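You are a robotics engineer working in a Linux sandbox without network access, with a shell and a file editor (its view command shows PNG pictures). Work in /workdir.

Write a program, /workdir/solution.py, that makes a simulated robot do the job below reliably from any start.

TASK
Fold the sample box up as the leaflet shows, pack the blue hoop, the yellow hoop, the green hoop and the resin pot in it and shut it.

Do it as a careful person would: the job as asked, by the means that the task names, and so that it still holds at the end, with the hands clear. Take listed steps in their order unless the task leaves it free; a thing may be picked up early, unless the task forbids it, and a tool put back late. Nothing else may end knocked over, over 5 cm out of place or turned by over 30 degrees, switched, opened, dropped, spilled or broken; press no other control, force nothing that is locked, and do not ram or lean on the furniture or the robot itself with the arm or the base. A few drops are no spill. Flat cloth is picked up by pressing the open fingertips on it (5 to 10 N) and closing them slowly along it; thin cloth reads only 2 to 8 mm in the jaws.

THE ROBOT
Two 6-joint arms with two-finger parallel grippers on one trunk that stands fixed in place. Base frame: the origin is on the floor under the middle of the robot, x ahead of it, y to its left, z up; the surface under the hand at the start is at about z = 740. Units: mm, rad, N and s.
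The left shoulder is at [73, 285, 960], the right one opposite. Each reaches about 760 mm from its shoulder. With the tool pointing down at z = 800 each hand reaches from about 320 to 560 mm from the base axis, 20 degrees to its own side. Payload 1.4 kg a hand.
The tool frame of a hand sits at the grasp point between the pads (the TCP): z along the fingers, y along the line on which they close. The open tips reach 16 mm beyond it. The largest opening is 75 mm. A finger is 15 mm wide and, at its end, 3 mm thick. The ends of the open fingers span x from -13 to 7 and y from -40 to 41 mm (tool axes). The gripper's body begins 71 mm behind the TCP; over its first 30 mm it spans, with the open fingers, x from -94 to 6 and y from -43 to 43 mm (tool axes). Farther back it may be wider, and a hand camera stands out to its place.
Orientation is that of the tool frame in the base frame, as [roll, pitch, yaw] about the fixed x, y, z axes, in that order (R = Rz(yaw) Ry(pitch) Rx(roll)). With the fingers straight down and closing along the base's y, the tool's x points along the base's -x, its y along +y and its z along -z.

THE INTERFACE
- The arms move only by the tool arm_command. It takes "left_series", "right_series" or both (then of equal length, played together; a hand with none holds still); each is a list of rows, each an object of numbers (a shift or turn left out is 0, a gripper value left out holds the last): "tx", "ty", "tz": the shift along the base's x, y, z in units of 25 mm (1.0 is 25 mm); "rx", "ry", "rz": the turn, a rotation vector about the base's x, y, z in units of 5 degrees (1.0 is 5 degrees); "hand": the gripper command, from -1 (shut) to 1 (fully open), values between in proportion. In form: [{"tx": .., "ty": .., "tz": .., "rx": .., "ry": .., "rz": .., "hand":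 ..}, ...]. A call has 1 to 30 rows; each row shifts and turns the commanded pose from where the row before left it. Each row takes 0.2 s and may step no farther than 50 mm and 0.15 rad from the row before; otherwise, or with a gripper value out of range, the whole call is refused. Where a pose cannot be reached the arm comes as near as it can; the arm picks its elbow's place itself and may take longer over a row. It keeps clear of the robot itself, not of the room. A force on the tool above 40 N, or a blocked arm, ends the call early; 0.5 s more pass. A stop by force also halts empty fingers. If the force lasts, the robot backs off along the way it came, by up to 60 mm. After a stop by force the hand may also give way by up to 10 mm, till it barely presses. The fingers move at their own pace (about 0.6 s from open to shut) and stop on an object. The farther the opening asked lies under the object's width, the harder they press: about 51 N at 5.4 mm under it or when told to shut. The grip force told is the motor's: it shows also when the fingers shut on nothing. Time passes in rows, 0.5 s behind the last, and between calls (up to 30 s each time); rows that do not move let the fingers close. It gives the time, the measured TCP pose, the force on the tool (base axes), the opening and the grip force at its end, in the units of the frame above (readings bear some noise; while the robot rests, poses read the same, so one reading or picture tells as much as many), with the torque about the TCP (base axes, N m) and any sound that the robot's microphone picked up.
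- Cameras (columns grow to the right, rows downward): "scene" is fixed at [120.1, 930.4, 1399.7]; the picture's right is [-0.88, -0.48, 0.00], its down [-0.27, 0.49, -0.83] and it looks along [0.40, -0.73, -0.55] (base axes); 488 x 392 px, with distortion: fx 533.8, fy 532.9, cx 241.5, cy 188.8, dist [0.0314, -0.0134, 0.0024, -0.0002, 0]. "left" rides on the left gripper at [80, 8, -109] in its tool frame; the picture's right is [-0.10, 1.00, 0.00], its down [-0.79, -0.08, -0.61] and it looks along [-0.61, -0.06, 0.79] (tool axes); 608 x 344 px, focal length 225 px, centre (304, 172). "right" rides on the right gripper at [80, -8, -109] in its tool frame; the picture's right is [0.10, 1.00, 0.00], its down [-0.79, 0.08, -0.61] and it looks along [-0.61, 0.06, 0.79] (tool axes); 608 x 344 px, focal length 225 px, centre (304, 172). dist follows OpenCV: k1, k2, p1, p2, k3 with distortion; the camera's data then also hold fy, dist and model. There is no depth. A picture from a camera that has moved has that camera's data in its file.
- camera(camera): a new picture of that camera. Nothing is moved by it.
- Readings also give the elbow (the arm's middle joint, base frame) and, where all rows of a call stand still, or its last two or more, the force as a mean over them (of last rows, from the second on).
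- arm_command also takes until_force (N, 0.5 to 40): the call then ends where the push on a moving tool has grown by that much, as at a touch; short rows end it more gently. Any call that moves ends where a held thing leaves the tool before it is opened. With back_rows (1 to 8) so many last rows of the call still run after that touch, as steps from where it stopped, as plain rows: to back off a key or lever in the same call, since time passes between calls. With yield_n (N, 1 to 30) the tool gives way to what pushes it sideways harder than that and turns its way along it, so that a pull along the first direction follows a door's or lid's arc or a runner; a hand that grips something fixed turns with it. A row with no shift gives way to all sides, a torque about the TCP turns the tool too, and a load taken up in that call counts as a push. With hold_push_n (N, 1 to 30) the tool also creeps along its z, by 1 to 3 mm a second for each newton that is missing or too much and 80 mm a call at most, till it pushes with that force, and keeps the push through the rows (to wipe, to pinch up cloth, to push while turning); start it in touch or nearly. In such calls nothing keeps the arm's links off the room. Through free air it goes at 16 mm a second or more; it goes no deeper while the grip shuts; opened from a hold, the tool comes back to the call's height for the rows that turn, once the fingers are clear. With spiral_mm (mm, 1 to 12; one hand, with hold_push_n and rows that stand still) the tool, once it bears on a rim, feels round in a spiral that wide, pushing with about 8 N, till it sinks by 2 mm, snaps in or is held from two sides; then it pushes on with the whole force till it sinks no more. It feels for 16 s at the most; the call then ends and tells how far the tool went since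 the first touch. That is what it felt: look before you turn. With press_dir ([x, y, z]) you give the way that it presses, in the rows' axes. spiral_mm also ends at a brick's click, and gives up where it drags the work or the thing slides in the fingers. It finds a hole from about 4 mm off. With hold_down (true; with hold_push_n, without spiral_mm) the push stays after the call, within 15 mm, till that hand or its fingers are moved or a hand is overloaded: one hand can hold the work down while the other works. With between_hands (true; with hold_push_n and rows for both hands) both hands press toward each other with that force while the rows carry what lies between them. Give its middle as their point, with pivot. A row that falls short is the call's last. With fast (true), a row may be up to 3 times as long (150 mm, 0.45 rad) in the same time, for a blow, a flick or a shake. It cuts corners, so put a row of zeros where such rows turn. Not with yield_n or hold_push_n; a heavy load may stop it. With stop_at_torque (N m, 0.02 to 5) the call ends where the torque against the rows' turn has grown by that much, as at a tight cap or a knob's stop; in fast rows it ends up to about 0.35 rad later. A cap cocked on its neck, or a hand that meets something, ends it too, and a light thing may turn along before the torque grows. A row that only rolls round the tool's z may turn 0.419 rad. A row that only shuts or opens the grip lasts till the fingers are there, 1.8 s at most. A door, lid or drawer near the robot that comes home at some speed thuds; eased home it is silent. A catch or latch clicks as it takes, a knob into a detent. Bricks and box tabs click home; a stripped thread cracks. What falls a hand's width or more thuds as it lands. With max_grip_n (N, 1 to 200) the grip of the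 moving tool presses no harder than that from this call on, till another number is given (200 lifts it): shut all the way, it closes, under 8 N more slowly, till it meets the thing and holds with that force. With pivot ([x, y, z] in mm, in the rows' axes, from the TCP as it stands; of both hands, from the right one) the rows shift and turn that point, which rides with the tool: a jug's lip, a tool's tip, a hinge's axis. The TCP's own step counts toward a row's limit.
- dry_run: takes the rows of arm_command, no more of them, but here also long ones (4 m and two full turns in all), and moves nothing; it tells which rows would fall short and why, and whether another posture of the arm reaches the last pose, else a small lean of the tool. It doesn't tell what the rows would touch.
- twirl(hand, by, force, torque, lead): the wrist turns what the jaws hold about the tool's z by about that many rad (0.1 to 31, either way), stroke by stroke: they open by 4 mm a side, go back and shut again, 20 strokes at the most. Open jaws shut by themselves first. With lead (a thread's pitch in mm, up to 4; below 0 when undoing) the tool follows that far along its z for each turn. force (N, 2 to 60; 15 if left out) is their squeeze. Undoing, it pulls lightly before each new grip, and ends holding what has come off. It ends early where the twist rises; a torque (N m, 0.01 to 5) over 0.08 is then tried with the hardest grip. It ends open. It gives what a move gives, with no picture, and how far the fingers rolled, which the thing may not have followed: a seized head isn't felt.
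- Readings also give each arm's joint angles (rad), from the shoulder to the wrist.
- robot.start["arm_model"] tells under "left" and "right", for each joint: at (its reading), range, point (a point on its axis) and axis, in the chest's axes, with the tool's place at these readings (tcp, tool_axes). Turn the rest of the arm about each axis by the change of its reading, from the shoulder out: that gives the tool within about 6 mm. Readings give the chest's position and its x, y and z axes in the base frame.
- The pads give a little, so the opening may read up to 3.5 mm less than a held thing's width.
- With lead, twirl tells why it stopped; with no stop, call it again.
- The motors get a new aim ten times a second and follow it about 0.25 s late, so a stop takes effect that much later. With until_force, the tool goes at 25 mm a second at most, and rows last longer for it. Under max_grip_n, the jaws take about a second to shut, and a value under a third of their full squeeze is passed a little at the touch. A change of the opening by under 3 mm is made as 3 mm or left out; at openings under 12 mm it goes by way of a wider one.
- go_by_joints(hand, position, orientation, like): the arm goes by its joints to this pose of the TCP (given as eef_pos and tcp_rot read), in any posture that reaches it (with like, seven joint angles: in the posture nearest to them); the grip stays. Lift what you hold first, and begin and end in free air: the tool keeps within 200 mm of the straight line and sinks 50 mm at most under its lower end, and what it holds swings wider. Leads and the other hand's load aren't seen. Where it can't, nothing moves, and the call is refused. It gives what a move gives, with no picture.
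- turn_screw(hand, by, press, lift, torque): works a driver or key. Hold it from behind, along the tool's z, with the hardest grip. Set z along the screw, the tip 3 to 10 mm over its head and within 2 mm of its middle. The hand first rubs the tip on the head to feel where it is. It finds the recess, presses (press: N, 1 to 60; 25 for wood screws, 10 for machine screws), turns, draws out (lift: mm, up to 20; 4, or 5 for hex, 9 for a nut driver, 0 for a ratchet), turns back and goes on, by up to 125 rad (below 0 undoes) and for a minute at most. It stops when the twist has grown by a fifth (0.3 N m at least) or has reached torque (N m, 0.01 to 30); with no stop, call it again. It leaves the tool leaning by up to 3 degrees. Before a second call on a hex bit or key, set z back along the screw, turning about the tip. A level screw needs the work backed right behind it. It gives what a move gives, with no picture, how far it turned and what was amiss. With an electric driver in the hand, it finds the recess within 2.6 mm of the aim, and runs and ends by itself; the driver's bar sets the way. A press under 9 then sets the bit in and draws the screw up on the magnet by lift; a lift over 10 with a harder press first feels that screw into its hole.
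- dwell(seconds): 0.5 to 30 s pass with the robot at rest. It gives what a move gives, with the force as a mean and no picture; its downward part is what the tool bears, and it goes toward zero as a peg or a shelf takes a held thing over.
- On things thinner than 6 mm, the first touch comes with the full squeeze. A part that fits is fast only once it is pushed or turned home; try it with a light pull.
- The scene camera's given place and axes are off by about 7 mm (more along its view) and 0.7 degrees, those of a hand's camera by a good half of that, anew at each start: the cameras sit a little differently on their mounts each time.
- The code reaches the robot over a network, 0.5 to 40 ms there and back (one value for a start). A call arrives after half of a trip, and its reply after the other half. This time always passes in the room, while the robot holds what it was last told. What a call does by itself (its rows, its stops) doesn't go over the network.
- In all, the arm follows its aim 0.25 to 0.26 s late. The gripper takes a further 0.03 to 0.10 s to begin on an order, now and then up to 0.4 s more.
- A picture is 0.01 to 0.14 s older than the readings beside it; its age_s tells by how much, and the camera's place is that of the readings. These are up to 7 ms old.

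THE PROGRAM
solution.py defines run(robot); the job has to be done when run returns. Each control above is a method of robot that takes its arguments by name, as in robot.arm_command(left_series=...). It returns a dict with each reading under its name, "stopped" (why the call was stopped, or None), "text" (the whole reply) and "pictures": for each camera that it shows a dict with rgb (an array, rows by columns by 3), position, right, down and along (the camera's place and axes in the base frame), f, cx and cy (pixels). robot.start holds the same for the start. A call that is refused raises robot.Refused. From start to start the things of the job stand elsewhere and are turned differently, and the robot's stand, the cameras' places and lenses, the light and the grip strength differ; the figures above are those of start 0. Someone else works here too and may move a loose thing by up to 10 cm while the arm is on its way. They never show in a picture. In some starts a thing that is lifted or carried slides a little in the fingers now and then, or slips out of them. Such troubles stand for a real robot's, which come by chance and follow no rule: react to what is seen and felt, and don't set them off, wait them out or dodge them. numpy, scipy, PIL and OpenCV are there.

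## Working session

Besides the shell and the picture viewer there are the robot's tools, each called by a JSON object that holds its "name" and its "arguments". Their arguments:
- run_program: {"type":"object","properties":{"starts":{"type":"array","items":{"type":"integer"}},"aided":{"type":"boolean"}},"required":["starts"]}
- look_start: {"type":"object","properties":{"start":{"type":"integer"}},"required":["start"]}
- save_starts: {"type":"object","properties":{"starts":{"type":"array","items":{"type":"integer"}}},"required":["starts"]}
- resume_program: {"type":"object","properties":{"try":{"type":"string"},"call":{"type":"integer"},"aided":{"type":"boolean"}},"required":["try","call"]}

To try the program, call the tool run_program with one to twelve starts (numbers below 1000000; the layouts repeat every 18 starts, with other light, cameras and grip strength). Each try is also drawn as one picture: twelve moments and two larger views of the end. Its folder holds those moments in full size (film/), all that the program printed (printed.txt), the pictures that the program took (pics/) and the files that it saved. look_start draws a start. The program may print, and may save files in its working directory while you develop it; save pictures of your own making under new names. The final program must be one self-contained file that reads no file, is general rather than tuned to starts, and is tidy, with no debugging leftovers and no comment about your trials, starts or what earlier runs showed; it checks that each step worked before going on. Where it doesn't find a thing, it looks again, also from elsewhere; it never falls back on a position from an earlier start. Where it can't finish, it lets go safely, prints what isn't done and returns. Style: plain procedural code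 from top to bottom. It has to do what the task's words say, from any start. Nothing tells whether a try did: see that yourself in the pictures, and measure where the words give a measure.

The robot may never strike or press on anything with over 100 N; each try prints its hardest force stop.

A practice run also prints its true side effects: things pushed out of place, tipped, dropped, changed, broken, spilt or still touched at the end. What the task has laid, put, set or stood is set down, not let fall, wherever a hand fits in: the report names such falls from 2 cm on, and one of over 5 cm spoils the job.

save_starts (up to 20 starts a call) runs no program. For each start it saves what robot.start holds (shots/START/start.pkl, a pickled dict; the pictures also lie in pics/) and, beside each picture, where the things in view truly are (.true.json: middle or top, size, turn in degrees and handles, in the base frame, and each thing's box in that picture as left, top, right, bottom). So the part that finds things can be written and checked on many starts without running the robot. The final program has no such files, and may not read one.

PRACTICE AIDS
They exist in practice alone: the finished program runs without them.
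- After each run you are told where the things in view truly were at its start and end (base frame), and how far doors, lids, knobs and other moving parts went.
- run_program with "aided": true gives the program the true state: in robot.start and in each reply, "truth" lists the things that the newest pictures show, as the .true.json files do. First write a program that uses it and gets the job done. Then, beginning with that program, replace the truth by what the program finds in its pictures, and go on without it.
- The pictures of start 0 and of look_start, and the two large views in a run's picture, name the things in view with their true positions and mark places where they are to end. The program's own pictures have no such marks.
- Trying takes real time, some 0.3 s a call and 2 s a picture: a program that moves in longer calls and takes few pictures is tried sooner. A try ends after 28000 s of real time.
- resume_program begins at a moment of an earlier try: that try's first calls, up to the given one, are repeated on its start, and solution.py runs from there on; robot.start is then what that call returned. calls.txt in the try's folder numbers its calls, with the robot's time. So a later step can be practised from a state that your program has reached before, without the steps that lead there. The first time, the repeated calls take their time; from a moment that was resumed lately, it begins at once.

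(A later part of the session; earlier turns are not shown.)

```bash
cd /workdir && cat src/p3.py src/p4.py
```

```text
# ---------------------------------------------------------------- folding a flat panel up

def rest_angle(angle):
    """The angle to which a crease springs back after a fold to this one."""
    return .583 * (angle - 14.6)


def panel_length(name):
    _, crease, out, corners = PANELS[name]
    return ((corners - crease) @ out).max()


def compass_pose(name, stance, inset, opening, roll, press=0, height=0):
    """The waypoint with the inner fingertip inset from a panel's crease and the hand rolled inward about it."""
    (_, crease, out, _), (side, slant, offset) = PANELS[name], stance
    inner = crease - out * inset + np.cross(UP, out) * offset + UP * (CARD / 2 + height + 2 * sin(max(roll, 0)))
    axes = axes_of(side * ray(out, roll), ray(out, roll - 90)) @ spin(-V * slant)
    tip = inner + ray(out, roll) * opening / 2 - axes[:, 0] * 4 * np.sign(slant)
    return tip, axes, np.r_[-UP * press, np.cross(inner - tip, -UP * press) * np.interp(roll, (-2, 4), (.3, 1))]


def compass_arc(length, inset, start, goal, most=38):
    """Rows of (panel's angle, hand's roll, opening) in which the outer finger takes a panel toward the goal."""
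    rows, roll, half = [], np.interp(start, (40, 55), (-2.6, 3)), CARD / 2
    for angle in np.arange(start, max(start + 5, goal) + .1):
        x, z = inset + length * cos(angle), length * sin(angle) - half
        if not rows:
            depth = z * cos(roll) - x * sin(roll)
        sticking = (np.arctan2(z, x) - np.arcsin(min(1, depth / np.hypot(x, z)))) / DEG
        on_face = np.arctan2(.68 * length * sin(angle) - half * cos(angle) - half,
                             inset + .68 * length * cos(angle) + half * sin(angle)) / DEG
        if sticking > most and angle - most < 55:
            break
        if rows and angle < 100:
            roll = min(most, max(roll, sticking, min(roll + 2, angle - 60)))
        elif rows:
            roll = min(most, np.clip(on_face, roll - 1, roll + 1))
        edge = x * cos(roll) + z * sin(roll)
        if edge < 3:
            break
        rows.append((angle, roll, edge + half * sin(angle - roll) if angle < 90 + roll else
                     (inset * sin(angle) + half * (1 + cos(angle))) / sin(angle - roll)))
    return vec(*rows)


def compass_plan(name, goal):
    """The inset and the arc of the next pass over a panel."""
    length, start = panel_length(name), max(0, state['angles'][name])
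    inset = min(length + 6, 67 - length * cos(start)) if start > 10 else 3 if name == 'inner wall' else 7
    return inset, compass_arc(length, inset, start, min(goal, 82 if start < 30 else 132 if inset < length - 9 else 180))


def compass_pass(hand, name, stance, inset, arc):
    """Presses the inner fingertip on the card while the outer finger folds the panel, and lets it spring back."""
    def pose(opening, roll, press=0):
        return compass_pose(name, stance, inset, opening, roll, press, height)

    def bite(angle, roll):
        return np.interp(angle - roll, (50, 65), (1, 0))

    (start, roll, opening), height, slack = arc[0], 0, 0
    wide = min(75, opening + 9)
    tip, axes, _ = pose(wide, roll)
    travel(hand, tip - axes[:, 2] * 55, axes, wide)
    height = touch(hand, tip, axes)
    if height > 6:
        return let_go(hand)
    go(hand, [pose(wide, roll, 13)])
    if start < 45:
        go(hand, [pose(opening + 2, roll, 13)], opening=25, max_grip_n=10)
        slack = grip(hand, 25, 10) - opening
    pace = np.maximum(abs(np.diff(arc[:, 1])) / np.where(arc[1:, 1] < 3, 1.2, 3.5), abs(np.diff(arc[:, 2])) / 3.1)
    pace = np.r_[0, np.cumsum(pace)]
    rows = vec(*[np.interp(np.linspace(0, pace[-1], int(pace[-1]) + 2), pace, column) for column in arc.T]).T
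    for part in np.array_split(rows, min(len(rows), max(3, len(rows) // 6))):
        way = [(*pose(opening + slack * bite(angle, roll), roll, 19), opening + (slack - 3) * bite(angle, roll))
               for angle, roll, opening in part]
        go(hand, way, step=9, max_grip_n=10 if part[0, 0] - part[0, 1] < 55 else 22)
        if bite(*part[-1, :2]) == 1:
            slack = opening_of(hand) - part[-1, 2]
    rest = state['angles'][name] = max(start, rest_angle(arc[-1, 0]))
    back = [(opening + slack * bite(angle, roll), roll) for angle, roll, opening in rows[::-1] if angle > rest + 3]
    go(hand, [(*pose(opening, roll, 12), opening) for opening, roll in back], step=9, max_grip_n=200)
    wide = min(75, back[-1][0] + 8)
    tip, axes, push = pose(wide, back[-1][1], 6)
    go(hand, [(tip, axes, push, wide), (tip - axes[:, 2] * 5, axes), (tip - axes[:, 2] * 50, axes)], step=12)


def fold(name, goal, enough):
    """Folds a panel in passes as far as the goal, until it stays at an angle that is enough."""
    def trial(*stance):
        return [compass_pose(name, stance, *pose) for pose in
                ((7, 65, -2.5), (20, 55, 38), (45, 25, 38), (7, 65, 0, 0, 72), (70, 75, 5, 0, 145))]

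    offsets = (0,) if name == 'inner wall' or 'wing' in name else (-30, 0, 30)
    _, hand, stance, _ = choose(HANDS, [(1, -1), range(-15, 36, 5), offsets], trial,
                                lambda side, slant, offset: abs(slant - 14) * .4 + abs(offset) * .2, opening=70)
    park(OTHER[hand])
    for _ in range(9):
        hover(hand, *compass_pose(name, stance, 70, 75, 5)[:2], 75, 150)
        observe(hand, name, *[ear for ear in PANELS if PANELS[ear][0] == name and state['angles'][name] > 70])
        if state['angles'][name] >= enough:
            return
        compass_pass(hand, name, stance, *compass_plan(name, goal))
    raise RuntimeError(f'the {name} does not stay up')


def raise_sides():
    for side in HANDS:
        fold(side + ' side', 132, 60)


def raise_wings_and_flap():
    for side in HANDS:
        fold(side + ' lid wing', 176, 89)
    fold('lid flap', 110, 47)


# ---------------------------------------------------------------- sliding the box

def rim_points():
    poses = panel_poses(state['angles'])
    return np.vstack([poses[name][0] + points @ poses[name][1].T for name, (points, _) in RIMS.items()])


def route(*places):
    """Places (x, y, yaw) in small steps from where the box is through the given ones."""
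    stops = [box_pose()]
    for place in places:
        stops += list(np.linspace(stops[-1], place, 2 + int((abs(place - stops[-1]) / (25, 25, 10)).max()))[1:])
    return stops


def board_gap(place, points):
    """How far these points of the box are from the board with the box at this place."""
    x, y, yaw = state['board']
    local = (vec(place[0] - x, place[1] - y, 0) + points @ spin(UP * place[2]).T) @ spin(UP * yaw)
    return np.linalg.norm(np.maximum(abs(local) - BOARD, 0)[:, :2], axis=1).min()


def clear_route(nearest, *places):
    """The route through places (x, yaw), at the least y from the nearest on that keeps the box off the board."""
    points = rim_points()
    room = min(18, board_gap(box_pose(), points) - 1)
    for y in range(nearest, 300, 5):
        stops = route(*[vec(x, y, yaw) for x, yaw in places])
        if min(board_gap(stop, points) for stop in stops) >= room:
            return stops
    raise RuntimeError('there is no room to slide the box')


def carry(stops):
    """Pinches a side wall and slides the box along a route."""
    def pinch_way(side, u, flip, slant):
        tip, axes = vec(u, side * (86.5 + splay), 29), spin(V * slant) @ axes_of(V * flip)
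        way = [(shift + turn @ tip, turn @ axes) for shift, turn in moves]
        return [(tip + UP * 50, axes), *way, (way[-1][0] + UP * 50, way[-1][1])]

    splay = 20 * max(0, cos(min(state['angles'][side + ' side'] for side in HANDS)))
    moves = [(to_box(vec(x, y, TABLE), DOWN)[0], spin(UP * (yaw - stops[0][2]))) for x, y, yaw in stops]
    _, hand, _, way = choose(HANDS, [(1, -1), (-25, 0, 25), (1, -1), range(-30, 31, 10)], pinch_way,
                             lambda side, u, flip, slant: abs(slant) * .3 + abs(u) * .1, opening=36)
    park(OTHER[hand])
    hover(hand, *way[0], 40 + splay)
    go(hand, way[1:2], step=15)
    grip(hand, 0, 15)
    go(hand, way[2:-1], step=20, turn=7, settle=True)
    grip(hand, 36 + splay)
    go(hand, way[-1:])
    set_box(*stops[-1])
    view_from_above(hand, U * 30, 330)
    observe(hand)


def slide_box(nearest, *places):
    """Brings the box to the last of the places (x, yaw), by way of the others while it has yet to turn."""
    for _ in range(4):
        stops = clear_route(nearest, *(places if abs(box_pose()[2] - places[-1][1]) > 25 else places[-1:]))
        if (abs(stops[-1] - stops[0]) < (12, 20, 5)).all():
            return
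        carry(stops)
    raise RuntimeError('the box could not be brought within reach')


def bring_front_within_reach():
    state['first x'] = box_pose()[0]
    slide_box(70, (max(415, state['first x'] - 55), -20))


def bring_lid_within_reach():
    near = max(280, state['first x'] - 70)
    slide_box(-20, (near, 10), (near, 70), (max(365, state['first x'] - 80), 90))


# ---------------------------------------------------------------- holding

def pressing_pose(hand, spots, costs, avoid):
    """The cost and the pose with which the shut fingers best press down on one of the spots."""
    costs = costs + .5 * (90 - lean(ATTITUDES[:, 2] @ STIFF_LINE))
    (cost, index), spot = min((cheapest(hand, vec(spot, spot + UP * 30), ATTITUDES[:, None], costs, avoid,
                                        margin=.2, room=30), tuple(spot)) for spot in spots)
    return cost, (spot + UP * overhang(ATTITUDES[index], -UP), ATTITUDES[index])


def holding_pose(hand, spots, avoid, swept=()):
    """The same for holding the box by its floor, clear of its walls and of the points through which they swing."""
    walls = [(*to_base(point, DOWN)[0], -15) for point in (*rim_points()[::2], *swept) if point[2] > 30]
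    return pressing_pose(hand, spots, 0, np.vstack([avoid, *walls]))


def press(hand, tip, axes, force, height=75):
    """Sets the shut fingers on a spot and leaves them pressing there."""
    hover(hand, tip, axes, 0, height)
    touch(hand, tip, axes)
    go(hand, [(*aim_of(hand), -UP * force)])


def hold_box(plan, spots):
    """Picks the hand for a piece of work and holds the box on one of the spots with the other.

    For a hand, the plan gives the cost, poses that it passes, and details, which are returned with the hand.
    """
    choices = []
    for hand in HANDS:
        cost, poses, details = plan(hand)
        if cost < 500:
            more, hold = holding_pose(OTHER[hand], spots, room_taken(hand, poses, 56))
            choices.append((cost + more, hand, details, hold))
    if not choices:
        raise RuntimeError('the box is out of reach')
    _, hand, details, hold = min(choices, key=lambda choice: choice[0])
    park(hand)
    press(OTHER[hand], *hold, 20)
    return hand, details


def release_and_look(hand, target, *doubtful):
    let_go(OTHER[hand])
    park(OTHER[hand])
    view_from_above(hand, target, 310)
    observe(hand, *doubtful)


# ---------------------------------------------------------------- the sides

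def overbend_way(side, start, goal, flip, slant):
    """The way in which the shut fingers push a side wall over and down, inward."""
    way, out = [], V * side
    for angle in (start - 15, *np.linspace(start, goal, 14)):
        roll, inward = np.interp(angle, (70, 135), (-32, 0)), ray(out, angle + 90)
        axes = axes_of(flip * ray(out, roll), ray(out, roll - 90)) @ spin(-V * slant)
        tip = out * 86.5 + UP * CARD / 2 + 40 * ray(out, angle) - inward * (CARD / 2 + overhang(axes, inward))
        way.append((tip, axes, inward * np.interp(angle, (start, 135, 150), (0, 4, 18))))
    return [(way[0][0] - way[0][1][:, 2] * 45, way[0][1])] + way


def plan_overbend(hand, *aim):
    cost, _, _, way = choose([hand], [(1, -1), range(-15, 36, 5)], lambda *stance: overbend_way(*aim, *stance),
                             lambda flip, slant: abs(slant - 10) * .4)
    return cost, way[::3], way


def set_sides_upright():
    """Bends each side so far over that it springs back to upright."""
    for side, sign in SIDE.items():
        name, ears = side + ' side', [f'{side} {end} ear' for end in ('front', 'back')]
        for goal in (160, 165, 170):
            hand, way = hold_box(lambda hand: plan_overbend(hand, sign, state['angles'][name], goal),
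                                 [vec(u, -sign * v, CARD) for u in (-25, 25) for v in (25, 50)])
            hover(hand, *way[0], 0)
            go(hand, way[:2], step=15, settle=True)
            for part in (way[2:11], way[11:14], way[14:]):
                go(hand, part, step=5)
            go(hand, [point[:2] for point in way[-2::-1]], step=9)
            state['angles'].update({name: 88}, **dict.fromkeys(ears, -35))
            release_and_look(hand, V * sign * 20, name, *ears)
            if state['angles'][name] > 84:
                break
        else:
            raise RuntimeError(f'the {name} does not stay upright')


# ---------------------------------------------------------------- the ears

def ear_frame(side, end, angle):
    """With a side at this angle: its ear's foot, and the ways up its crease, on along the side and inward."""
    return vec(end * 65.7, side * 86.5, CARD / 2), ray(V * side, angle), U * end, ray(V * side, angle + 90)


def twist_way(side, end, start, flip, slant, stop):
    """The way in which an ear, pinched by its faces, is turned inward with its side held upright."""
    way = []
    for angle in np.linspace(start, stop, 9):
        foot, up, flat, inward = ear_frame(side, end, np.interp(angle, (-5, 20), (90, 84)))
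        out = flat * cos(angle) + inward * sin(angle)
        axes = spin(np.cross(out, up) * slant) @ axes_of(flip * np.cross(up, out), -up)
        way.append((foot + 22 * up + out * (38 + .3 * slant + 5 * axes[:, 0] @ out), axes))
    return way


def sweep_point(side, end, flip, slant, angle, opening, clear=0):
    """The waypoint with one open finger on the back of an ear and the other inside the side wall."""
    wall = 91 if clear < 0 else np.interp(angle, (20, 60, 120, 165), (84, 78, 80, 91))
    foot, up, flat, inward = ear_frame(side, end, wall)
    axes = spin(np.cross(U, up) * slant) @ axes_of(flip * inward, -up)
    blade = vec(*[(x, y * flip, -back) for back in (0, 15 / cos(slant)) for x in (-4.5 - .95 * back, 4)
                  for y in (-1, 1 + .2 * back)]) @ axes.T
    blade -= np.outer(blade @ up, up)
    out, normal = flat * cos(angle) + inward * sin(angle), inward * cos(angle) - flat * sin(angle)
    weights = np.exp(blade @ (normal - .5 * out * (angle < 45)) / 2)
    contact = weights @ blade / weights.sum()
    tip = foot + 30 * up + 38 * out - contact - normal * (CARD / 2 + clear + ((blade - contact) @ normal).max())
    push = normal * angle / 50 if angle <= 120 else -flat * 3 * sin(angle)
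    return tip - inward * (opening / 2 + 1), axes, push * (clear == 0), opening


def plan_ear(hand, start, side, end):
    def trial(*stance):
        way = [sweep_point(side, end, *stance, angle, 56) for angle in (0, 90, 160)]
        return way + [(way[0][0] + UP * 45, way[0][1])]

    twisting, _, _, twist = choose([hand], [(1, -1), range(-20, 31, 5), (60, 70, 80, 90)],
                                   lambda *options: twist_way(side, end, start, *options),
                                   lambda flip, slant, stop: abs(slant) * .3 + (90 - stop) * .4, opening=50)
    sweeping, _, stance, sweep = choose([hand], [(1, -1), range(-10, 36, 5)], trial,
                                        lambda flip, slant: abs(slant - (24 if end < 0 else 10)) * .5, opening=56)
    return twisting + sweeping, twist[::2] + sweep + [(twist[-4][0] + UP * 55, twist[-4][1])], (twist, stance)


def twist_ear(hand, way):
    tip, axes = way[0]
    hover(hand, tip - axes[:, 2] * 45, axes, 50)
    go(hand, [(tip - axes[:, 2] * 40, axes), (tip, axes)], step=15, settle=True)
    grip(hand, 0, 25)
    go(hand, way[1:] + way[-2:-5:-1], step=6)
    grip(hand, 40)
    go(hand, [(way[-4][0] + UP * 55, way[-4][1])])


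def sweep_ear(hand, *stance):
    tip, axes = sweep_point(*stance, 0, 56, 3)[:2]
    hover(hand, tip - axes[:, 2] * 40, axes, 56)
    go(hand, [(tip - axes[:, 2] * 35, axes), (tip, axes)], step=15, settle=True)
    go(hand, [sweep_point(*stance, angle, 56) for angle in range(15, 106, 15)], step=6)
    go(hand, [sweep_point(*stance, *step) for step in ((120, 45), (135, 36), (150, 27), (165, 17), (172, 12))], step=4)
    way = [sweep_point(*stance, *step, -.1) for step in ((150, 25), (135, 33), (120, 39), (100, 44), (70, 44))]
    go(hand, way, step=6)
    go(hand, [(way[-1][0] + UP * 45, axes)], step=15)


def fold_ears():
    for (side, sign), (end, way) in itertools.product(SIDE.items(), (('back', 1), ('front', -1))):
        name = f'{side} {end} ear'
        for _ in range(4):
            hand, (twist, stance) = hold_box(lambda hand: plan_ear(hand, state['angles'][name], sign, way),
                                             [vec(-way * 35, -sign * v, CARD) for v in (25, 50)])
            if state['angles'][name] < 20:
                twist_ear(hand, twist)
            sweep_ear(hand, sign, way, *stance)
            state['angles'][name] = 86
            release_and_look(hand, U * -way * 10, name)
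            if state['angles'][name] > 72:
                break
        else:
            raise RuntimeError(f'the {name} does not stay folded')
```

```bash
cd /workdir && cat src/p5.py src/p9.py hooks.py solution.py lg.sh vis.py sheet.py snap.py build.sh
```

```text
# ---------------------------------------------------------------- the front wall

def across(flip, slant, tilt):
    """Tool axes that close along u, with the fingers slanted toward v and tilted toward u."""
    return spin(-V * tilt) @ spin(U * slant) @ axes_of(U * flip)


def inner_wall_point(front, total, reach):
    """A point of the inner wall, which stands at the total angle while the front wall is at its own."""
    return vec(-69.1, 0, CARD / 2) + 47.9 * ray(-U, front) + 6.8 * ray(-U, .75 * front + .25 * total) \
        + reach * ray(-U, total)


def roll_way(start, v, flip, slant):
    """The way in which one finger lifts the inner wall and the front wall, and both close over them."""
    def edge(angle, clear=0):
        depth = np.interp(angle, (50, 76), (min(14, (47.5 * sin(start) - overhang(axes, -UP) - 2) / -axes[2, 2]), 10))
        point = inner_wall_point(0, angle, 50.5 if 29 < abs(v) < 66 else 47.5)
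        return point + V * v + depth * axes[:, 2] - U * (overhang(axes, U) + .2 * depth + 1 + clear)

    axes = across(flip, slant, 24)
    way = [(edge(start, 10) - axes[:, 2] * 15, axes, ZERO, 0), (edge(start, 10), axes, ZERO, 0)]
    way += [(edge(angle), axes, U * 3, 0) for angle in np.linspace(start, 76, 8)]
    for front, total, tilt, opening in (
            (8, 84, 24, 0), (16, 94, 20, 20), (30, 110, 14, 42), (50, 125, 8, 55), (70, 143, 3, 55), (87, 162, 0, 55),
            (93, 175, 0, 55), (94, 186, 0, 55), (94, 198, 0, 52), (92, 214, 0, 45), (90, 230, 0, 35), (90, 245, 0, 26),
            (90, 257, 0, 19)):
        axes, normal = across(flip, slant, tilt), ray(-U, total + 90)
        finger = inner_wall_point(front, total, 36) + V * v - normal * (CARD / 2 + overhang(axes, normal)
                                                                       - abs(axes[:, 1] @ normal))
        way.append((finger - flip * axes[:, 1] * (opening / 2 + 1), axes, normal * 2.5 * (total < 200), opening))
    return way


def plan_roll():
    """The hand that rolls the front wall, its way, and the pose in which the other presses on the wall's crest."""
    plans = []
    upright = lean(ATTITUDES[:, 0, 2]) + .2 * lean(ATTITUDES[:, 1, 2]) + .15 * lean(ATTITUDES[:, 1, 0])
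    for hand, v in itertools.product(HANDS, (-55, -20, 20, 55)):
        cost, _, stance, way = choose([hand], [[v], (1, -1), range(-30, 31, 10)],
                                      lambda *options: roll_way(state['angles']['inner wall'], *options),
                                      lambda v, flip, slant: abs(slant) * .3, opening=50)
        if cost < 500:
            pinching = room_taken(hand, [(vec(-65, v, 22), way[-1][1])], 9)
            spots = [vec(-62.8, -np.sign(v) * far, 53) for far in (45, 70)]
            more, pose = pressing_pose(OTHER[hand], spots, upright, pinching)
            plans.append((cost + more, hand, stance, pose))
    if not plans:
        raise RuntimeError('the front wall is out of reach')
    return min(plans, key=lambda plan: plan[0])[1:]


def lift_inner_wall():
    fold('inner wall', 82, 26)


def roll_front_wall():
    hand, stance, crest = state['roll'] = plan_roll()
    helper, way = OTHER[hand], roll_way(state['angles']['inner wall'], *stance)
    spots = [vec(u, -np.sign(stance[0]) * v, CARD) for u in (20, 40) for v in (20, 45)]
    swept = [inner_wall_point(90, total, 52) + V * v for total in range(120, 211, 15) for v in range(-84, 85, 12)]
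    _, pose = holding_pose(helper, spots, room_taken(hand, way[1::3], 50), swept)
    hover(hand, *way[0][:2], 0)
    press(helper, *pose, 24)
    go(hand, way[:1], settle=True)
    go(hand, way[1:2], settle=True)
    for part in (way[2:10], way[10:14], way[14:17], way[17:20], way[20:]):
        go(hand, part, step=5)
    grip(hand, 0, 40)
    grip(hand, 0, 10)
    let_go(helper)


def lock_front_wall():
    hand, stance, crest = state['roll']
    helper, clicks = OTHER[hand], state['clicks']
    press(helper, *crest, 18)
    tip, axes = aim_of(helper)
    go(helper, [(tip, axes, -UP * 26)])
    grip(hand, 22)
    for force in (29, 32, 35):
        if state['clicks'] == clicks:
            go(helper, [(tip, axes, -UP * force)])
    state['angles'].update({'front wall': 90, 'wall top': 90, 'inner wall': 90})


# ---------------------------------------------------------------- the job

def begin(robot):
    state.update(robot=robot, reply=robot.start, clicks=0, white={}, angles=dict(FLAT),
                 errors={hand: np.zeros(15) for hand in HANDS})
    for hand in HANDS:
        restart(hand)
"""dev only: logging, dumps, checkpoints"""
import sys,pickle,inspect,time,traceback,numpy as np,shutil
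import box as b
np.set_printoptions(precision=1,suppress=True,linewidth=220)
H={'n':0,'truth':{},'G':None,'verbose':False}; LOG=open('log.txt','w'); shutil.copy('/workdir/box.py','box_used.py')
def short(n): return ''.join(w[0] for w in n.replace('lid wing','wing').split())
def true_angles(): return {n:t['now'] for n,t in H['truth'].items() if 'now' in t}
def true_pose():
    t=H['truth'].get('sample box')
    if not t: return None
    p=np.r_[t['centre'][:2],t['yaw']+90]
    if H['G'] is not None: e,t0=H['G']; p=np.r_[e[:2]+b.spin(b.UP*(e[2]-t0[2]))[:2,:2]@(p[:2]-t0[:2]),p[2]+e[2]-t0[2]]
    return p
def angs(): return ' '.join(f'{short(n)}={a:.0f}' for n,a in sorted(true_angles().items()) if abs(a)>.5)
def log(*a,show=False):
    print(*a,file=LOG,flush=True)
    if show or H['verbose']: print(*a)
def caller():
    fs=[f for f in inspect.stack(0) if f.filename.endswith('box.py') or f.filename.endswith('solution.py')]
    fs=[f for f in fs if f.function not in ('command','drive','go','take')]
    return '<'.join(f'{f.function}:{f.lineno}' for f in fs[:2])
class Proxy:
    def __init__(s,r): s.r=r; s.start=r.start; s.Refused=r.Refused; s.note(r.start)
    def note(s,r):
        if 'truth' in r: H['truth'].update({t['name'].replace('sample box ',''):t for t in r['truth']})
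    def __getattr__(s,name):
        def f(**kw):
            r=getattr(s.r,name)(**kw); H['n']+=1; s.note(r)
            if name=='camera':
                H['pic']=r['pictures'][kw['camera']]; return r
            old=b.state['reply']; b.state['reply']=r; out=[H['n'],f"{r['clock']:.0f}s",caller()]
            for h in b.HANDS:
                if h+'_series' in kw and 'box' in b.state:
                    p,R=b.where(h); a,Q=b.aim_of(h)
                    out+=[h[0].upper(),len(kw[h+'_series']),a,'e',p-a,'F',(r[h+'_wrist_force']@b.state['box'][1]).round(0),f"o{r[h+'_opening']:.1f} g{r[h+'_grip_force']:.0f}"]
                elif 'box' in b.state and abs(b.state[h]['push']).max()>0: out+=[h[0],(r[h+'_wrist_force']@b.state['box'][1]).round(0)]
            txt=[l[:170] for l in r['text'].split('\n') if 'heard' in l or 'out of reach' in l]
            stop=r['stopped'] or ''; bad=stop and 'as was asked' not in stop
            log(*out,'|',angs(),*txt,stop[:90] if bad else '')
            if bad or txt: print('!',*out[:3],*txt,stop[:90] if bad else '')
            b.state['reply']=old
            return r
        return f
def snapshot(): return {k:v for k,v in b.state.items() if k not in ('robot','reply')}
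_look=b.look
def look(hand,*names):
    st=pickle.dumps(dict(snapshot(),reply={k:v for k,v in b.state['reply'].items() if k not in ('pictures','truth')})); ok=_look(hand,*names); tp=true_pose(); ta=true_angles()
    pickle.dump(dict(state=st,hand=hand,names=names,pic=H['pic'],pose=tp,angles=ta,things=H['truth']),open(f"look{H['n']:03d}.pkl",'wb'))
    e=b.box_pose()-tp if tp is not None else 0
    log(H['n'],'LOOK',hand[0],caller(),ok,'%d %.2f'%b.state['support'],b.box_pose(),'err',e,*[f"{short(n)}={a:.0f}/{ta.get(n,0):.0f}" for n,a in b.state['angles'].items() if n in names or abs(a-ta.get(n,a))>4],show=not ok or abs(np.max(abs(e)))>3 or any(abs(b.state['angles'][n]-ta.get(n,0))>6 for n in names))
    if H.get('cheat'):
        b.state['angles'].update({n:(a if abs(a)>.5 else 0.) for n,a in ta.items() if n in b.PANELS and abs(a-b.state['angles'][n])>5})
        if not ok: b.set_box(*tp)
        return True
    return ok
b.look=look
_choose=b.choose
def choose(*a,**k):
    r=_choose(*a,**k); log('CHOOSE',caller(),f'{r[0]:.0f}',*r[1:3],show=False); return r
b.choose=choose
def save(name):
    pickle.dump((snapshot(),H['n'],H['G'],H['truth']),open(name+'.pkl','wb')); log('SAVED',name,'call',H['n'],time.strftime('%H:%M'),f"{b.state['reply']['clock']:.0f}s",b.box_pose(),angs(),show=True)
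def start(robot,saved=None,**opts):
    H.update(opts); b.begin(Proxy(robot))
    if saved:
        st,H['n'],H['G'],t=pickle.load(open('/workdir/runs/'+saved+'.pkl','rb')); b.state.update(st); H['truth']={**t,**H['truth']}
def steps(*names):
    for n in names:
        try: getattr(b,n)()
        except Exception: print(traceback.format_exc(limit=-2)); return False
        if n=='find_blank' and H['truth']:
            tp=true_pose(); H['G']=(b.box_pose(),tp); log('frame',b.box_pose()-tp,*b.state['errors'].values())
        save(n)
    return True
def which(robot,run,step):
    """the checkpoint of this run (any start) whose clock fits best"""
    import glob,os
    c=[]
    for f in glob.glob(f'/workdir/runs/{run}*/{step}.pkl'):
        st=pickle.load(open(f,'rb'))[0]
        c.append((sum(np.linalg.norm(st[h]['command'][0]-robot.start[h+'_eef_pos']) for h in b.HANDS),f[len('/workdir/runs/'):-4]))
    print('resume',min(c)); return min(c)[1]
import sys; sys.path.insert(0,'/workdir')
from hooks import *
def run(robot):
    start(robot,cheat=True)
    steps('find_blank','find_board','raise_sides','bring_front_within_reach','set_sides_upright','fold_ears','lift_inner_wall','roll_front_wall','lock_front_wall')
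#!/bin/bash
# lg.sh RUN from to
awk -v a=$2 -v b=$3 '{n=$1+0; if(n>0)c=n; if(c>=a&&c<=b)print}' $(ls -d /workdir/runs/$1* | head -1)/log.txt | sed -E 's/<[a-z_]+:[0-9]+//; s/ (l|r)(b|f)e=(8[0-9]|9[0-3])//g; s/ +/ /g; s/\[ /[/g; s/\. / /g; s/\.\]/]/g' | cut -c1-${4:-200}
"""vis.py RUN look... -> v/a.png overlay of the fitted outline"""
import sys,glob,pickle,types,cv2,numpy as np
import box as b
np.set_printoptions(precision=1,suppress=True,linewidth=200)
def load(f):
    d=pickle.load(open(f,'rb')); b.state.clear(); b.state.update(pickle.loads(d['state']))
    b.state['robot']=types.SimpleNamespace(camera=lambda camera:{'pictures':{camera:d['pic']}}); return d
def overlay(d,z=1.5):
    fits=[]; f0=b.fit_box
    def spy(*a): r=f0(*a); fits.append(r); return r
    b.fit_box=spy; ok=b.look(d['hand'],*d['names']); b.fit_box=f0
    v=b.prepare(d['hand'],d['pic']); pose,ang,sup=fits[-1]
    im=cv2.resize((255*(d['pic']['rgb'][...,::-1]/255)**.75).astype('u1'),None,fx=z,fy=z,interpolation=cv2.INTER_CUBIC)
    P=b.outline(v,pose,ang)[0]
    for p in b.project(v,pose,P): cv2.circle(im,tuple(int(x) for x in np.clip((p+.5)*z-.5,-999,9999).round()),1,(0,0,255),-1)
    print(ok,np.array(sup),b.box_pose()-d['pose'],*[f"{n}={a:.0f}/{d['angles'].get(n,0):.0f}" for n,a in b.state['angles'].items() if abs(a)>1])
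    return im[:int(290*z)][::-1,::-1]
if __name__=='__main__':
    run=sorted(glob.glob(f'runs/{sys.argv[1]}*'))[0]; ims=[overlay(load(f'{run}/look{int(n):03d}.pkl'),1.5 if len(sys.argv)<5 else 1) for n in sys.argv[2:]]
    c=1 if len(ims)<3 else 2
    while len(ims)%c: ims.append(ims[0]*0)
    cv2.imwrite('v/a.png',np.vstack([np.hstack(ims[r:r+c]) for r in range(0,len(ims),c)]))
import sys,glob,cv2,numpy as np
d=sorted(glob.glob(f'/workdir/runs/{sys.argv[1]}*'))[0]; cols=int(sys.argv[2]); ims=[]
for n in sys.argv[3:]:
    f=sorted(glob.glob(f'{d}/pics/*{n}*.png'))[0]; im=cv2.imread(f)
    im=cv2.resize(im[60:258,138:488],(608,344),interpolation=cv2.INTER_CUBIC) if 'scene' in f else im[::-1,::-1]
    im=(255*(im/255)**.75).astype('u1'); cv2.putText(im,f.split('/')[-1][:-4],(5,20),0,.7,(0,0,255),2); ims.append(im)
while len(ims)%cols: ims.append(ims[0]*0)
cv2.imwrite('/workdir/v/a.png',np.vstack([np.hstack(ims[r:r+cols]) for r in range(0,len(ims),cols)]))
import sys; sys.path.insert(0,'/workdir')
def run(robot):
    for c in ('scene','left','right'): robot.camera(camera=c)
    print(robot.start['text'][:1500])
#!/bin/sh
cd /workdir && cat src/p*.py > box.py && python3 -c "import box"
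```

```bash
cd /workdir && sed -n 395,580p prim2.py
```

```text
        for a in (20,35,50,65,80,95,110,125,138,152,157,162,167,172,176,180):
            R=across(s,lam,np.interp(a,(20,110,180),(-32,-24,-18))); z=R[:,2]; m=uz(a+90); b=min(90,.68*a)
            P=lidpoint(a,128,-1.4,b)+20*z+A(support(R,A(-1,0,0))+6,0,0) if a<75 else lidpoint(a,100,-1.4,b)-m*support(R,m)
            out.append((P+A(0,v,0),R))
        return out
    k,sw,X=choose(h,[(s,lam,v) for s in (1,-1) for lam in range(-30,31,10) for v in (-30,0,30)],over,lambda s,lam,v:abs(lam)*.3+abs(v)*.1,[Y])
    P,R=way[0]; goto(h,P-R[:,2]*50,R,30,90); look(h,False)
    goto(g,*hw[0],0,90); print(touch(g,*hw[0])); go(g,[(at(g)[0],hw[0][1],-UP*22)])
    go(h,[(P-R[:,2]*45,R),(P,R)],free=True); print(setopen(h,0,max_grip_n=10)[h+'_opening'])
    go(h,way[1:],step=15); lidstate('top'); go(h,way[4:1:-1],step=15); P,R=aim(h); go(h,[(P,R,ZERO,30),(P,R),(P-R[:,2]*50,R)],max_grip_n=200); lidstate('rest')
    P,R=sw[0]; go(h,[(aim(h)[0]*[1,1,0]+UP*165,aim(h)[1])]); travel(h,W(*P+A(25,0,90)),S['B'][1]@R,0); go(h,[(P+A(25,0,0),R)],free=True); save('under')
    go(h,sw[:9],step=12); lidstate(138); save('over'); tuck(h,g,hw,sw)
def tuck(h,g,hw,sw):
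    R=hw[0][1]; go(g,[(at(g)[0]+UP*4,R),hw[1]],step=10); go(h,sw[9:10],step=8); lidstate(152)
    go(g,hw[2:3],step=6); lidstate('pushed'); pic(g)
    duo({h:sw[10:13],g:[(hw[2][0]+(hw[3][0]-hw[2][0])*k/3,R) for k in (1,2,3)]},step=6); lidstate(167); pic(g)
    go(g,[(hw[3][0]+A(-25,0,8),R),(hw[3][0]+A(-45,0,40),R)]); lidstate('out')
    go(h,sw[13:],step=4); lidstate(180)
    for f in (8,18): r=go(h,[(*sw[-1],-UP*f)]); lidstate(f,sounds(r))
    letgo(h,120); call('dwell',seconds=2); pic(g); lidstate('end')
def shut(h,g):
    horn=lambda s,lam,v:[(A(u,v,z),across(s,lam,t)) for u,z,t in ((-66,33,0),(-85,85,35),(-50,82,35),(-53,57,35))]
    k,hw,Y=choose(g,[(s,lam,v) for s in (1,-1) for lam in range(-30,31,10) for v in (-25,0,25)],horn,lambda s,lam,v:abs(lam)*.3+abs(v)*.2,o=10)
    raise_=lambda s,side,t0,t1:[(lidpoint(a,76,22,.7*a)+A(0,side*81.7,0),along(s,np.interp(a,(0,75),(t0,t1)))) for a in range(0,76,15)]
    k,way,X=choose(h,[(s,side,t0,t1) for s in (1,-1) for side in (1,-1) for t0 in (-30,-15,0) for t1 in (0,15,30,45)],raise_,lambda s,side,t0,t1:(75-t1+t0)*.3,[Y],30)
    def over(s,lam,v):
        out=[]
        for a in (20,35,50,65,80,95,110,125,138,152,157,162,167,172,176,180):
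            R=across(s,lam,np.interp(a,(20,110,180),(-32,-24,-18))); z=R[:,2]; m=uz(a+90)
            P=lidpoint(a,128,-1.4)+20*z+A(support(R,A(-1,0,0))+6,0,0) if a<75 else lidpoint(a,96,-1.4)-m*support(R,m)
            out.append((P+A(0,v,0),R))
        return out
    k,sw,X=choose(h,[(s,lam,v) for s in (1,-1) for lam in range(-30,31,10) for v in (-30,0,30)],over,lambda s,lam,v:abs(lam)*.3+abs(v)*.1,[spheres(g,*hw[3])])
    P,R=way[0]; goto(h,P-R[:,2]*50,R,30,90); look(h,False)
    goto(g,*hw[0],36,90); go(g,hw[:1],free=True); print(setopen(g,0,max_grip_n=12)[g+'_opening'])
    go(h,[(P-R[:,2]*45,R),(P,R)],free=True); print(setopen(h,0,max_grip_n=10)[h+'_opening'])
    go(h,way[1:],step=15); lidstate('top'); go(h,way[4:1:-1],step=15); P,R=aim(h); go(h,[(P,R,ZERO,30),(P,R),(P-R[:,2]*50,R)],max_grip_n=200); lidstate('rest')
    P,R=sw[0]; go(h,[(aim(h)[0]*[1,1,0]+UP*165,aim(h)[1])]); travel(h,W(*P+A(25,0,90)),S['B'][1]@R,0); go(h,[(P+A(25,0,0),R)],free=True); save('under')
    go(h,sw[:7],step=12); lidstate(110); save('over'); tuck(h,g,hw,sw)
def tuck(h,g,hw,sw):
    P,R=hw[0]; setopen(g,30,max_grip_n=200); go(g,[(P+UP*30,R),(*hw[1],ZERO,0)],step=15); lidstate('free'); R=hw[1][1]
    go(h,sw[7:10],step=8); lidstate(152)
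    go(g,hw[2:3],step=6); lidstate('pushed'); pic(g)
    duo({h:sw[10:13],g:[(hw[2][0]+(hw[3][0]-hw[2][0])*k/3,R) for k in (1,2,3)]},step=6); lidstate(167); pic(g)
    go(g,[(hw[3][0]+A(-25,0,8),R),(hw[3][0]+A(-45,0,40),R)]); lidstate('out')
    go(h,sw[13:],step=4); lidstate(180)
    for f in (8,18): r=go(h,[(*sw[-1],-UP*f)]); lidstate(f,sounds(r))
    letgo(h,120); call('dwell',seconds=2); pic(g); lidstate('end')
def lidpoint(lam,s,d=0):
    return A(69,0,1.4)+48.4*uz(np.interp(lam,(0,65,104),(0,50,90)))+s*uz(lam)+d*uz(lam+90)
def shut(h,g):
    horn=lambda s,lam,v:[(A(u,v,z),across(s,lam,45)) for u,z in ((-56,49),(-88,85),(-50,82),(-53,56))]
    k,hw,Y=choose(g,[(s,lam,v) for s in (1,-1) for lam in range(-30,31,10) for v in (-25,0,25)],horn,lambda s,lam,v:abs(lam)*.3+abs(v)*.2,o=0)
    raise_=lambda s,lam,t:[(lidpoint(a,128,18),across(s,lam,np.interp(a,(0,55),(-5,t)))) for a in range(0,56,11)]
    k,way,X=choose(h,[(s,lam,t) for s in (1,-1) for lam in range(-20,21,10) for t in (30,40,50)],raise_,lambda s,lam,t:abs(lam)*.3+(50-t)*.5,[Y],30)
    def over(s,lam,v):
        out=[]
        for a in (15,30,47,65,80,95,110,125,140,152,157,162,167,172,176,180):
            R=across(s,lam,np.interp(a,(20,110,180),(-32,-24,-18))); z=R[:,2]; m=uz(a+90)
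            P=lidpoint(a,128,-1.4)+20*z+A(support(R,A(-1,0,0))+5,0,0) if a<75 else lidpoint(a,104,-1.4)-m*support(R,m)
            out.append((P+A(0,v,0),R))
        return out
    k,sw,X=choose(h,[(s,lam,v) for s in (1,-1) for lam in range(-30,31,10) for v in (-30,0,30)],over,lambda s,lam,v:abs(lam)*.3+abs(v)*.1,[Y])
    P,R=way[0]; goto(h,P-R[:,2]*50,R,30,90); look(h,False)
    goto(g,*hw[0],0,90); print(touch(g,*hw[0])); go(g,[(at(g)[0],hw[0][1],-UP*14)])
    go(h,[(P-R[:,2]*45,R),(P,R)],free=True); print(setopen(h,0,max_grip_n=10)[h+'_opening'])
    go(h,way[1:],step=15); lidstate('top'); go(h,way[4:1:-1],step=15); P,R=aim(h); go(h,[(P,R,ZERO,30),(P,R),(P-R[:,2]*50,R)],max_grip_n=200); lidstate('rest')
    P,R=sw[0]; travel(h,W(*P+A(25,0,110)),S['B'][1]@R,0); go(h,[(P+A(25,0,0),R)],free=True); save('under')
    go(h,sw[:7],step=12); lidstate(110);go(h,sw[7:9],step=12); lidstate(140); save('over'); tuck(h,g,hw,sw)
def tuck(h,g,hw,sw):
    R=hw[0][1]; go(g,[(at(g)[0]+UP*5,R),(hw[0][0]+A(-20,0,22),R),hw[1]],step=10); lidstate('free')
    go(h,sw[9:10],step=8); lidstate(152)
    go(g,hw[2:3],step=6); lidstate('pushed'); pic(g)
    duo({h:sw[10:13],g:[(hw[2][0]+(hw[3][0]-hw[2][0])*k/3,R) for k in (1,2,3)]},step=6); lidstate(167); pic(g)
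    go(g,[(hw[3][0]+A(-25,0,8),R),(hw[3][0]+A(-45,0,40),R)]); lidstate('out')
    go(h,sw[13:],step=4); lidstate(180)
    for f in (8,18): r=go(h,[(*sw[-1],-UP*f)]); lidstate(f,sounds(r))
    letgo(h,120); call('dwell',seconds=2); pic(g); lidstate('end')
def shut(h,g,phi=60):
    def horn(s,lam,v):
        R=across(s,lam,45); out=[(A(-56,v,49),R)]
        for a,f,y,back in ((152,phi,27,12),(152,phi,27,0),(152,80,26,0),(152,106,26,0),(157,105,25,0),(162,105,24,0),(167,104,22,0)):
            m=uz(a+f+90); out.append((lidpoint(a,128+back)+y/np.sin(f*D)*uz(a+f)-m*(1.4+support(R,m))+A(0,v,0),R))
        return out
    k,hw,Y=choose(g,[(s,lam,v) for s in (1,-1) for lam in range(-30,31,10) for v in (-25,0,25)],horn,lambda s,lam,v:abs(lam)*.3+abs(v)*.2,o=0)
    raise_=lambda s,lam,top:[(lidpoint(a,128)+18*uz(a+phi),across(s,lam,a+phi-90)) for a in np.linspace(0,top,6)]
    k,way,X=choose(h,[(s,lam,top) for s in (1,-1) for lam in range(-20,21,10) for top in (70,80,90)],raise_,lambda s,lam,top:abs(lam)*.3+(90-top),[Y],30)
    def over(s,lam,v):
        out=[]
        for a in (12,30,47,65,80,95,110,125,140,152,157,162,167,172,176,180):
            R=across(s,lam,np.interp(a,(20,110,180),(-32,-26,-20))); z=R[:,2]; m=uz(a+90)
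            P=lidpoint(a,128,-1.4)+20*z+A(support(R,A(-1,0,0))+5,0,0) if a<75 else lidpoint(a,np.interp(a,(95,140),(104,75)),-1.4)-m*support(R,m)
            out.append((P+A(0,v,0),R))
        return out
    k,sw,X=choose(h,[(s,lam,v) for s in (1,-1) for lam in range(-30,31,10) for v in (-30,0,30)],over,lambda s,lam,v:abs(lam)*.3+abs(v)*.1,[Y])
    if phi<0: return hw,sw
    P,R=way[0]; goto(h,P-R[:,2]*50,R,30,90); look(h,False)
    goto(g,*hw[0],0,90); print(touch(g,*hw[0])); go(g,[(at(g)[0],hw[0][1],-UP*14)])
    go(h,[(P-R[:,2]*45,R),(P,R)],free=True); print(setopen(h,0,max_grip_n=10)[h+'_opening'])
    go(h,way[1:],step=15); lidstate('top'); go(h,way[4:1:-1],step=15); print(aim(h)[0]); P,R=aim(h); go(h,[(P,R,ZERO,30),(P,R),(P-R[:,2]*50,R)],max_grip_n=200); lidstate('rest')
    P,R=sw[0]; travel(h,W(*P+A(25,0,110)),S['B'][1]@R,0); go(h,[(P+A(25,0,0),R)],free=True); save('under')
    go(h,sw[:7],step=12); lidstate(110);go(h,sw[7:9],step=12); lidstate(140); S['ways']=hw,sw; save('over'); tuck(h,g,hw,sw)
def tuck(h,g,hw,sw):
    R=hw[0][1]; go(g,[(at(g)[0]+UP*5,R),(hw[0][0]+A(-35,0,25),R),(hw[1][0]+A(-15,0,0),R)],step=10); lidstate('free')
    go(h,sw[9:10],step=8); lidstate(152)
    go(g,hw[1:4],step=5); lidstate('80'); go(g,hw[4:5],step=5); lidstate('pushed'); pic(g)
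    duo({h:sw[10:13],g:hw[5:]},step=6); lidstate(167); pic(g)
    go(g,[(hw[-1][0]+A(-25,0,8),R),(hw[-1][0]+A(-45,0,40),R)],step=8); lidstate('out')
    go(h,sw[13:],step=4); lidstate(180)
    for f in (10,): r=go(h,[(*sw[-1],-UP*f)]); lidstate(f,sounds(r))
    letgo(h,120); lidstate('off'); call('dwell',seconds=10); pic(g); lidstate('end')

def compass(h,name,how,X,a0,goal,top=38):
    O,e,L,ray=panel(name); I=O-X*e+UP*1.4; way=arc(L,X,a0,goal,top); t0=way[0,1]; wide=min(75,way[0,2]+9)
    def at_(o,t,N=0):
        J=I+UP*2*np.sin(max(t,0)*D); P,R=span(J,J+o*ray(t),*how); return P,R,np.r_[-UP*N,np.cross(J-P,-UP*N)*np.interp(t,(-2,4),(.3,1))]
    goto(h,*at_(wide,t0)[:2],wide); look(h,False)
    P,R,_=at_(wide,t0); go(h,[(P-R[:,2]*45,R)],free=True); I[2]+=touch(h,P,R); go(h,[at_(wide,t0,16)]); log=[]; off=0
    if a0<45:
        go(h,[at_(way[0,2]+2,t0,16)],hand=25/37.5-1,max_grip_n=10); off=setopen(h,25,max_grip_n=10)[h+'_opening']-way[0,2]; log=[round(off,1)]
    s=np.r_[0,np.cumsum(np.maximum(abs(np.diff(way[:,1]))/np.where(way[1:,1]<3,1.2,3.5),abs(np.diff(way[:,2]))/3.1))]
    pts=np.array([np.interp(np.linspace(0,s[-1],int(s[-1])+2),s,w) for w in way.T]).T
    for part in np.array_split(pts,max(3,len(pts)//6)):
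        bite=lambda a,t:np.interp(a-t,(50,65),(1,0))
        r=go(h,[(*at_(o+off*bite(a,t),t,22),o+(off-3)*bite(a,t)) for a,t,o in part],step=9,max_grip_n=10 if part[0,0]-part[0,1]<55 else 22); a,t,o=part[-1]
        if bite(a,t)==1: off=r[h+'_opening']-o
        log+=[f"[{a:.0f} t{t:.0f}/{deg(abs(at(h)[1][2,1])):.0f} o{o:.0f}/{r[h+'_opening']:.0f} g{r[h+'_grip_force']:.0f} F{r[h+'_wrist_force'][2]:.0f} {angle(name) if name in S['truth'] else -1:.0f}]"]
    print(name,'X',X,*log,r['stopped'] or ''); rest=.583*(way[-1,0]-14.6)
    back=[p for p in pts[::-1] if p[0]>rest+3]; a,t,o=back[-1]; o+=off*bite(a,t)
    go(h,[(*at_(o+off*bite(a,t),t,14),o+off*bite(a,t)) for a,t,o in back],step=9,max_grip_n=200)
    o=min(75,o+8); P,R,F=at_(o,t,6); go(h,[(P,R,F,o),(P-R[:,2]*5,R),(P-R[:,2]*50,R)],step=12)
    return rest
def fold(h,name,goal,a=0):
    L=panel(name)[2]; how,X=liftplan(h,name,[body(OTHER[h])],38,20)
    for k in range(6):
        X=7 if a<10 else min(L+8,68-L*np.cos(a*D)); want=compass(h,name,how,round(X),a,goal if a>30 else min(goal,82)); look(h,False); a=angle(name) if name in S['truth'] else want; print('rest',round(want),a,S['truth']['sample box']['centre'])
        if a>.583*(goal-14.6)-4: break
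def tuck(h,g,hw,sw,phi=54):
    R=hw[0][1]; v=hw[0][0][1]
    def flap(a,f,y,back=0):
        m=uz(a+f+90); return lidpoint(a,128+back)+y/np.sin(f*D)*uz(a+f)-m*(1.4+support(R,m))+A(0,v,0),R,uz(25)*(f-phi)*.065
    push=[flap(152,f,26) for f in (phi,70,85,100,116)]; down=[flap(157,115,24),flap(162,114,22),flap(167,112,20)]
    go(g,[(at(g)[0]+UP*5,R),(hw[0][0]+A(-35,0,25),R),flap(152,phi,27,25)],step=10); lidstate('free')
    go(h,sw[9:10],step=8); go(g,push[:1],step=8); lidstate(152)
    duo({h:[(*sw[9],-w[2]) for w in push[1:]],g:push[1:]},step=12); lidstate('pushed'); pic(g)
    duo({h:[(*a,-w[2]) for a,w in zip(sw[10:13],down)],g:down},step=12); lidstate(167); pic(g)
    P=down[-1][0]; duo({h:[sw[12]]*3,g:[(P+A(-9,0,1),R),(P+A(-18,0,3),R),(P+A(-45,0,35),R)]},step=12); lidstate('out')
    go(h,sw[13:],step=4); lidstate(180)
    for f in (10,): r=go(h,[(*sw[-1],-UP*f)]); lidstate(f,sounds(r))
    letgo(h,120); lidstate('off'); call('dwell',seconds=10); pic(g); lidstate('end')
def tuck(h,g,hw,sw,phi=54):
    R=hw[0][1]; v=hw[0][0][1]; Q=sw[9][1]
    def flap(a,f,back=0):
        m=uz(a+f+90); return lidpoint(a,128)+27*uz(a+f)-m*(1.4+back+support(R,m))+A(0,v,0),R,uz(a-180)*(f-phi)*.04
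    go(g,[(at(g)[0]+UP*5,R),(hw[0][0]+A(-35,0,25),R),(flap(150,phi,10)[0]+A(-25,0,0),R)],step=10); lidstate('free')
    go(h,sw[9:10],step=8); go(g,[flap(150,phi,10),flap(152,phi+5),flap(156,phi+8)],step=6); lidstate(156)
    stop=A(70.4+support(Q,A(-1,0,0)),sw[9][0][1],39)
    go(h,[(sw[9][0]+UP*8,Q),(A(92,stop[1],75),Q),(stop+A(12,0,0),Q)]); go(h,[(stop-A(2,0,0),Q)],step=4); lidstate('stop')
    push=[flap(156,f) for f in (70,80,90,100,112)]; down=[flap(160,110),flap(163,108),flap(166,106)]
    pic(g)
    for w in push: duo({h:[(stop-A(2,0,0),Q,-w[2])],g:[w]},step=12); lidstate(w[0],at(g)[0],at(h)[0]); pic(g)
    return
    duo({h:[(stop-A(2,0,0),Q,-w[2]) for w in down],g:down},step=12); lidstate(166); pic(g)
    P=down[-1][0]; duo({h:[(stop-A(2,0,0),Q)]*3,g:[(P+A(-9,0,1),R),(P+A(-18,0,3),R),(P+A(-45,0,35),R)]},step=12); lidstate('out')
    go(h,[(stop+A(12,0,0),Q),(A(92,stop[1],85),Q),(sw[9][0]+UP*8,Q)]); lidstate('alone')
    go(h,sw[11:],step=5); lidstate(180)
    for f in (10,): r=go(h,[(*sw[-1],-UP*f)]); lidstate(f,sounds(r))
    letgo(h,120); lidstate('off'); call('dwell',seconds=10); pic(g); lidstate('end')
def tuck(h,g,hw,sw,phi=54):
    R=hw[0][1]; v=hw[0][0][1]; Q=sw[9][1]; o=32; y=R[:,1]*np.sign(R[2,1])
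    def flap(a,f,back=0):
        m=uz(a+f+90); return lidpoint(a,128)+26*uz(a+f)-m*(1.4+back)+y*(o/2+.5)+A(0,v,0),R,uz(a-180)*(f-phi)*.04
    go(g,[(at(g)[0]+UP*5,R),(hw[0][0]+A(-40,0,25),R),(flap(150,phi,10)[0]+A(-25,0,0),R,ZERO,o)],step=10,max_grip_n=200); lidstate('free')
    go(h,sw[9:10],step=8); go(g,[flap(150,phi,10),flap(152,phi+5),flap(156,phi+8)],step=6); lidstate(156)
    stop=A(70.4+support(Q,A(-1,0,0)),sw[9][0][1],42)
    go(h,[(sw[9][0]+UP*8,Q),(A(92,stop[1],75),Q),(stop+A(12,0,0),Q)]); go(h,[(stop-A(2,0,0),Q)],step=4); lidstate('stop'); pic(g)
    push=[flap(156,f) for f in (70,80,90,100,112)]; down=[flap(160,110),flap(163,108),flap(166,106)]
    duo({h:[(stop-A(2,0,0),Q,-w[2]) for w in push],g:push},step=12); lidstate('pushed'); pic(g)
    duo({h:[(stop-A(2,0,0),Q,-w[2]) for w in down],g:down},step=12); lidstate(166); pic(g)
    P=down[-1][0]; duo({h:[(stop-A(2,0,0),Q)]*3,g:[(P+A(-9,0,2),R),(P+A(-18,0,6),R),(P+A(-45,0,35),R)]},step=12); lidstate('out')
    go(h,[(stop+A(12,0,0),Q),(A(92,stop[1],85),Q),(sw[9][0]+UP*8,Q)]); lidstate('alone')
    go(h,sw[11:],step=5); lidstate(180)
    for f in (10,): r=go(h,[(*sw[-1],-UP*f)]); lidstate(f,sounds(r))
    letgo(h,120); lidstate('off'); call('dwell',seconds=10); pic(g); lidstate('end')
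```

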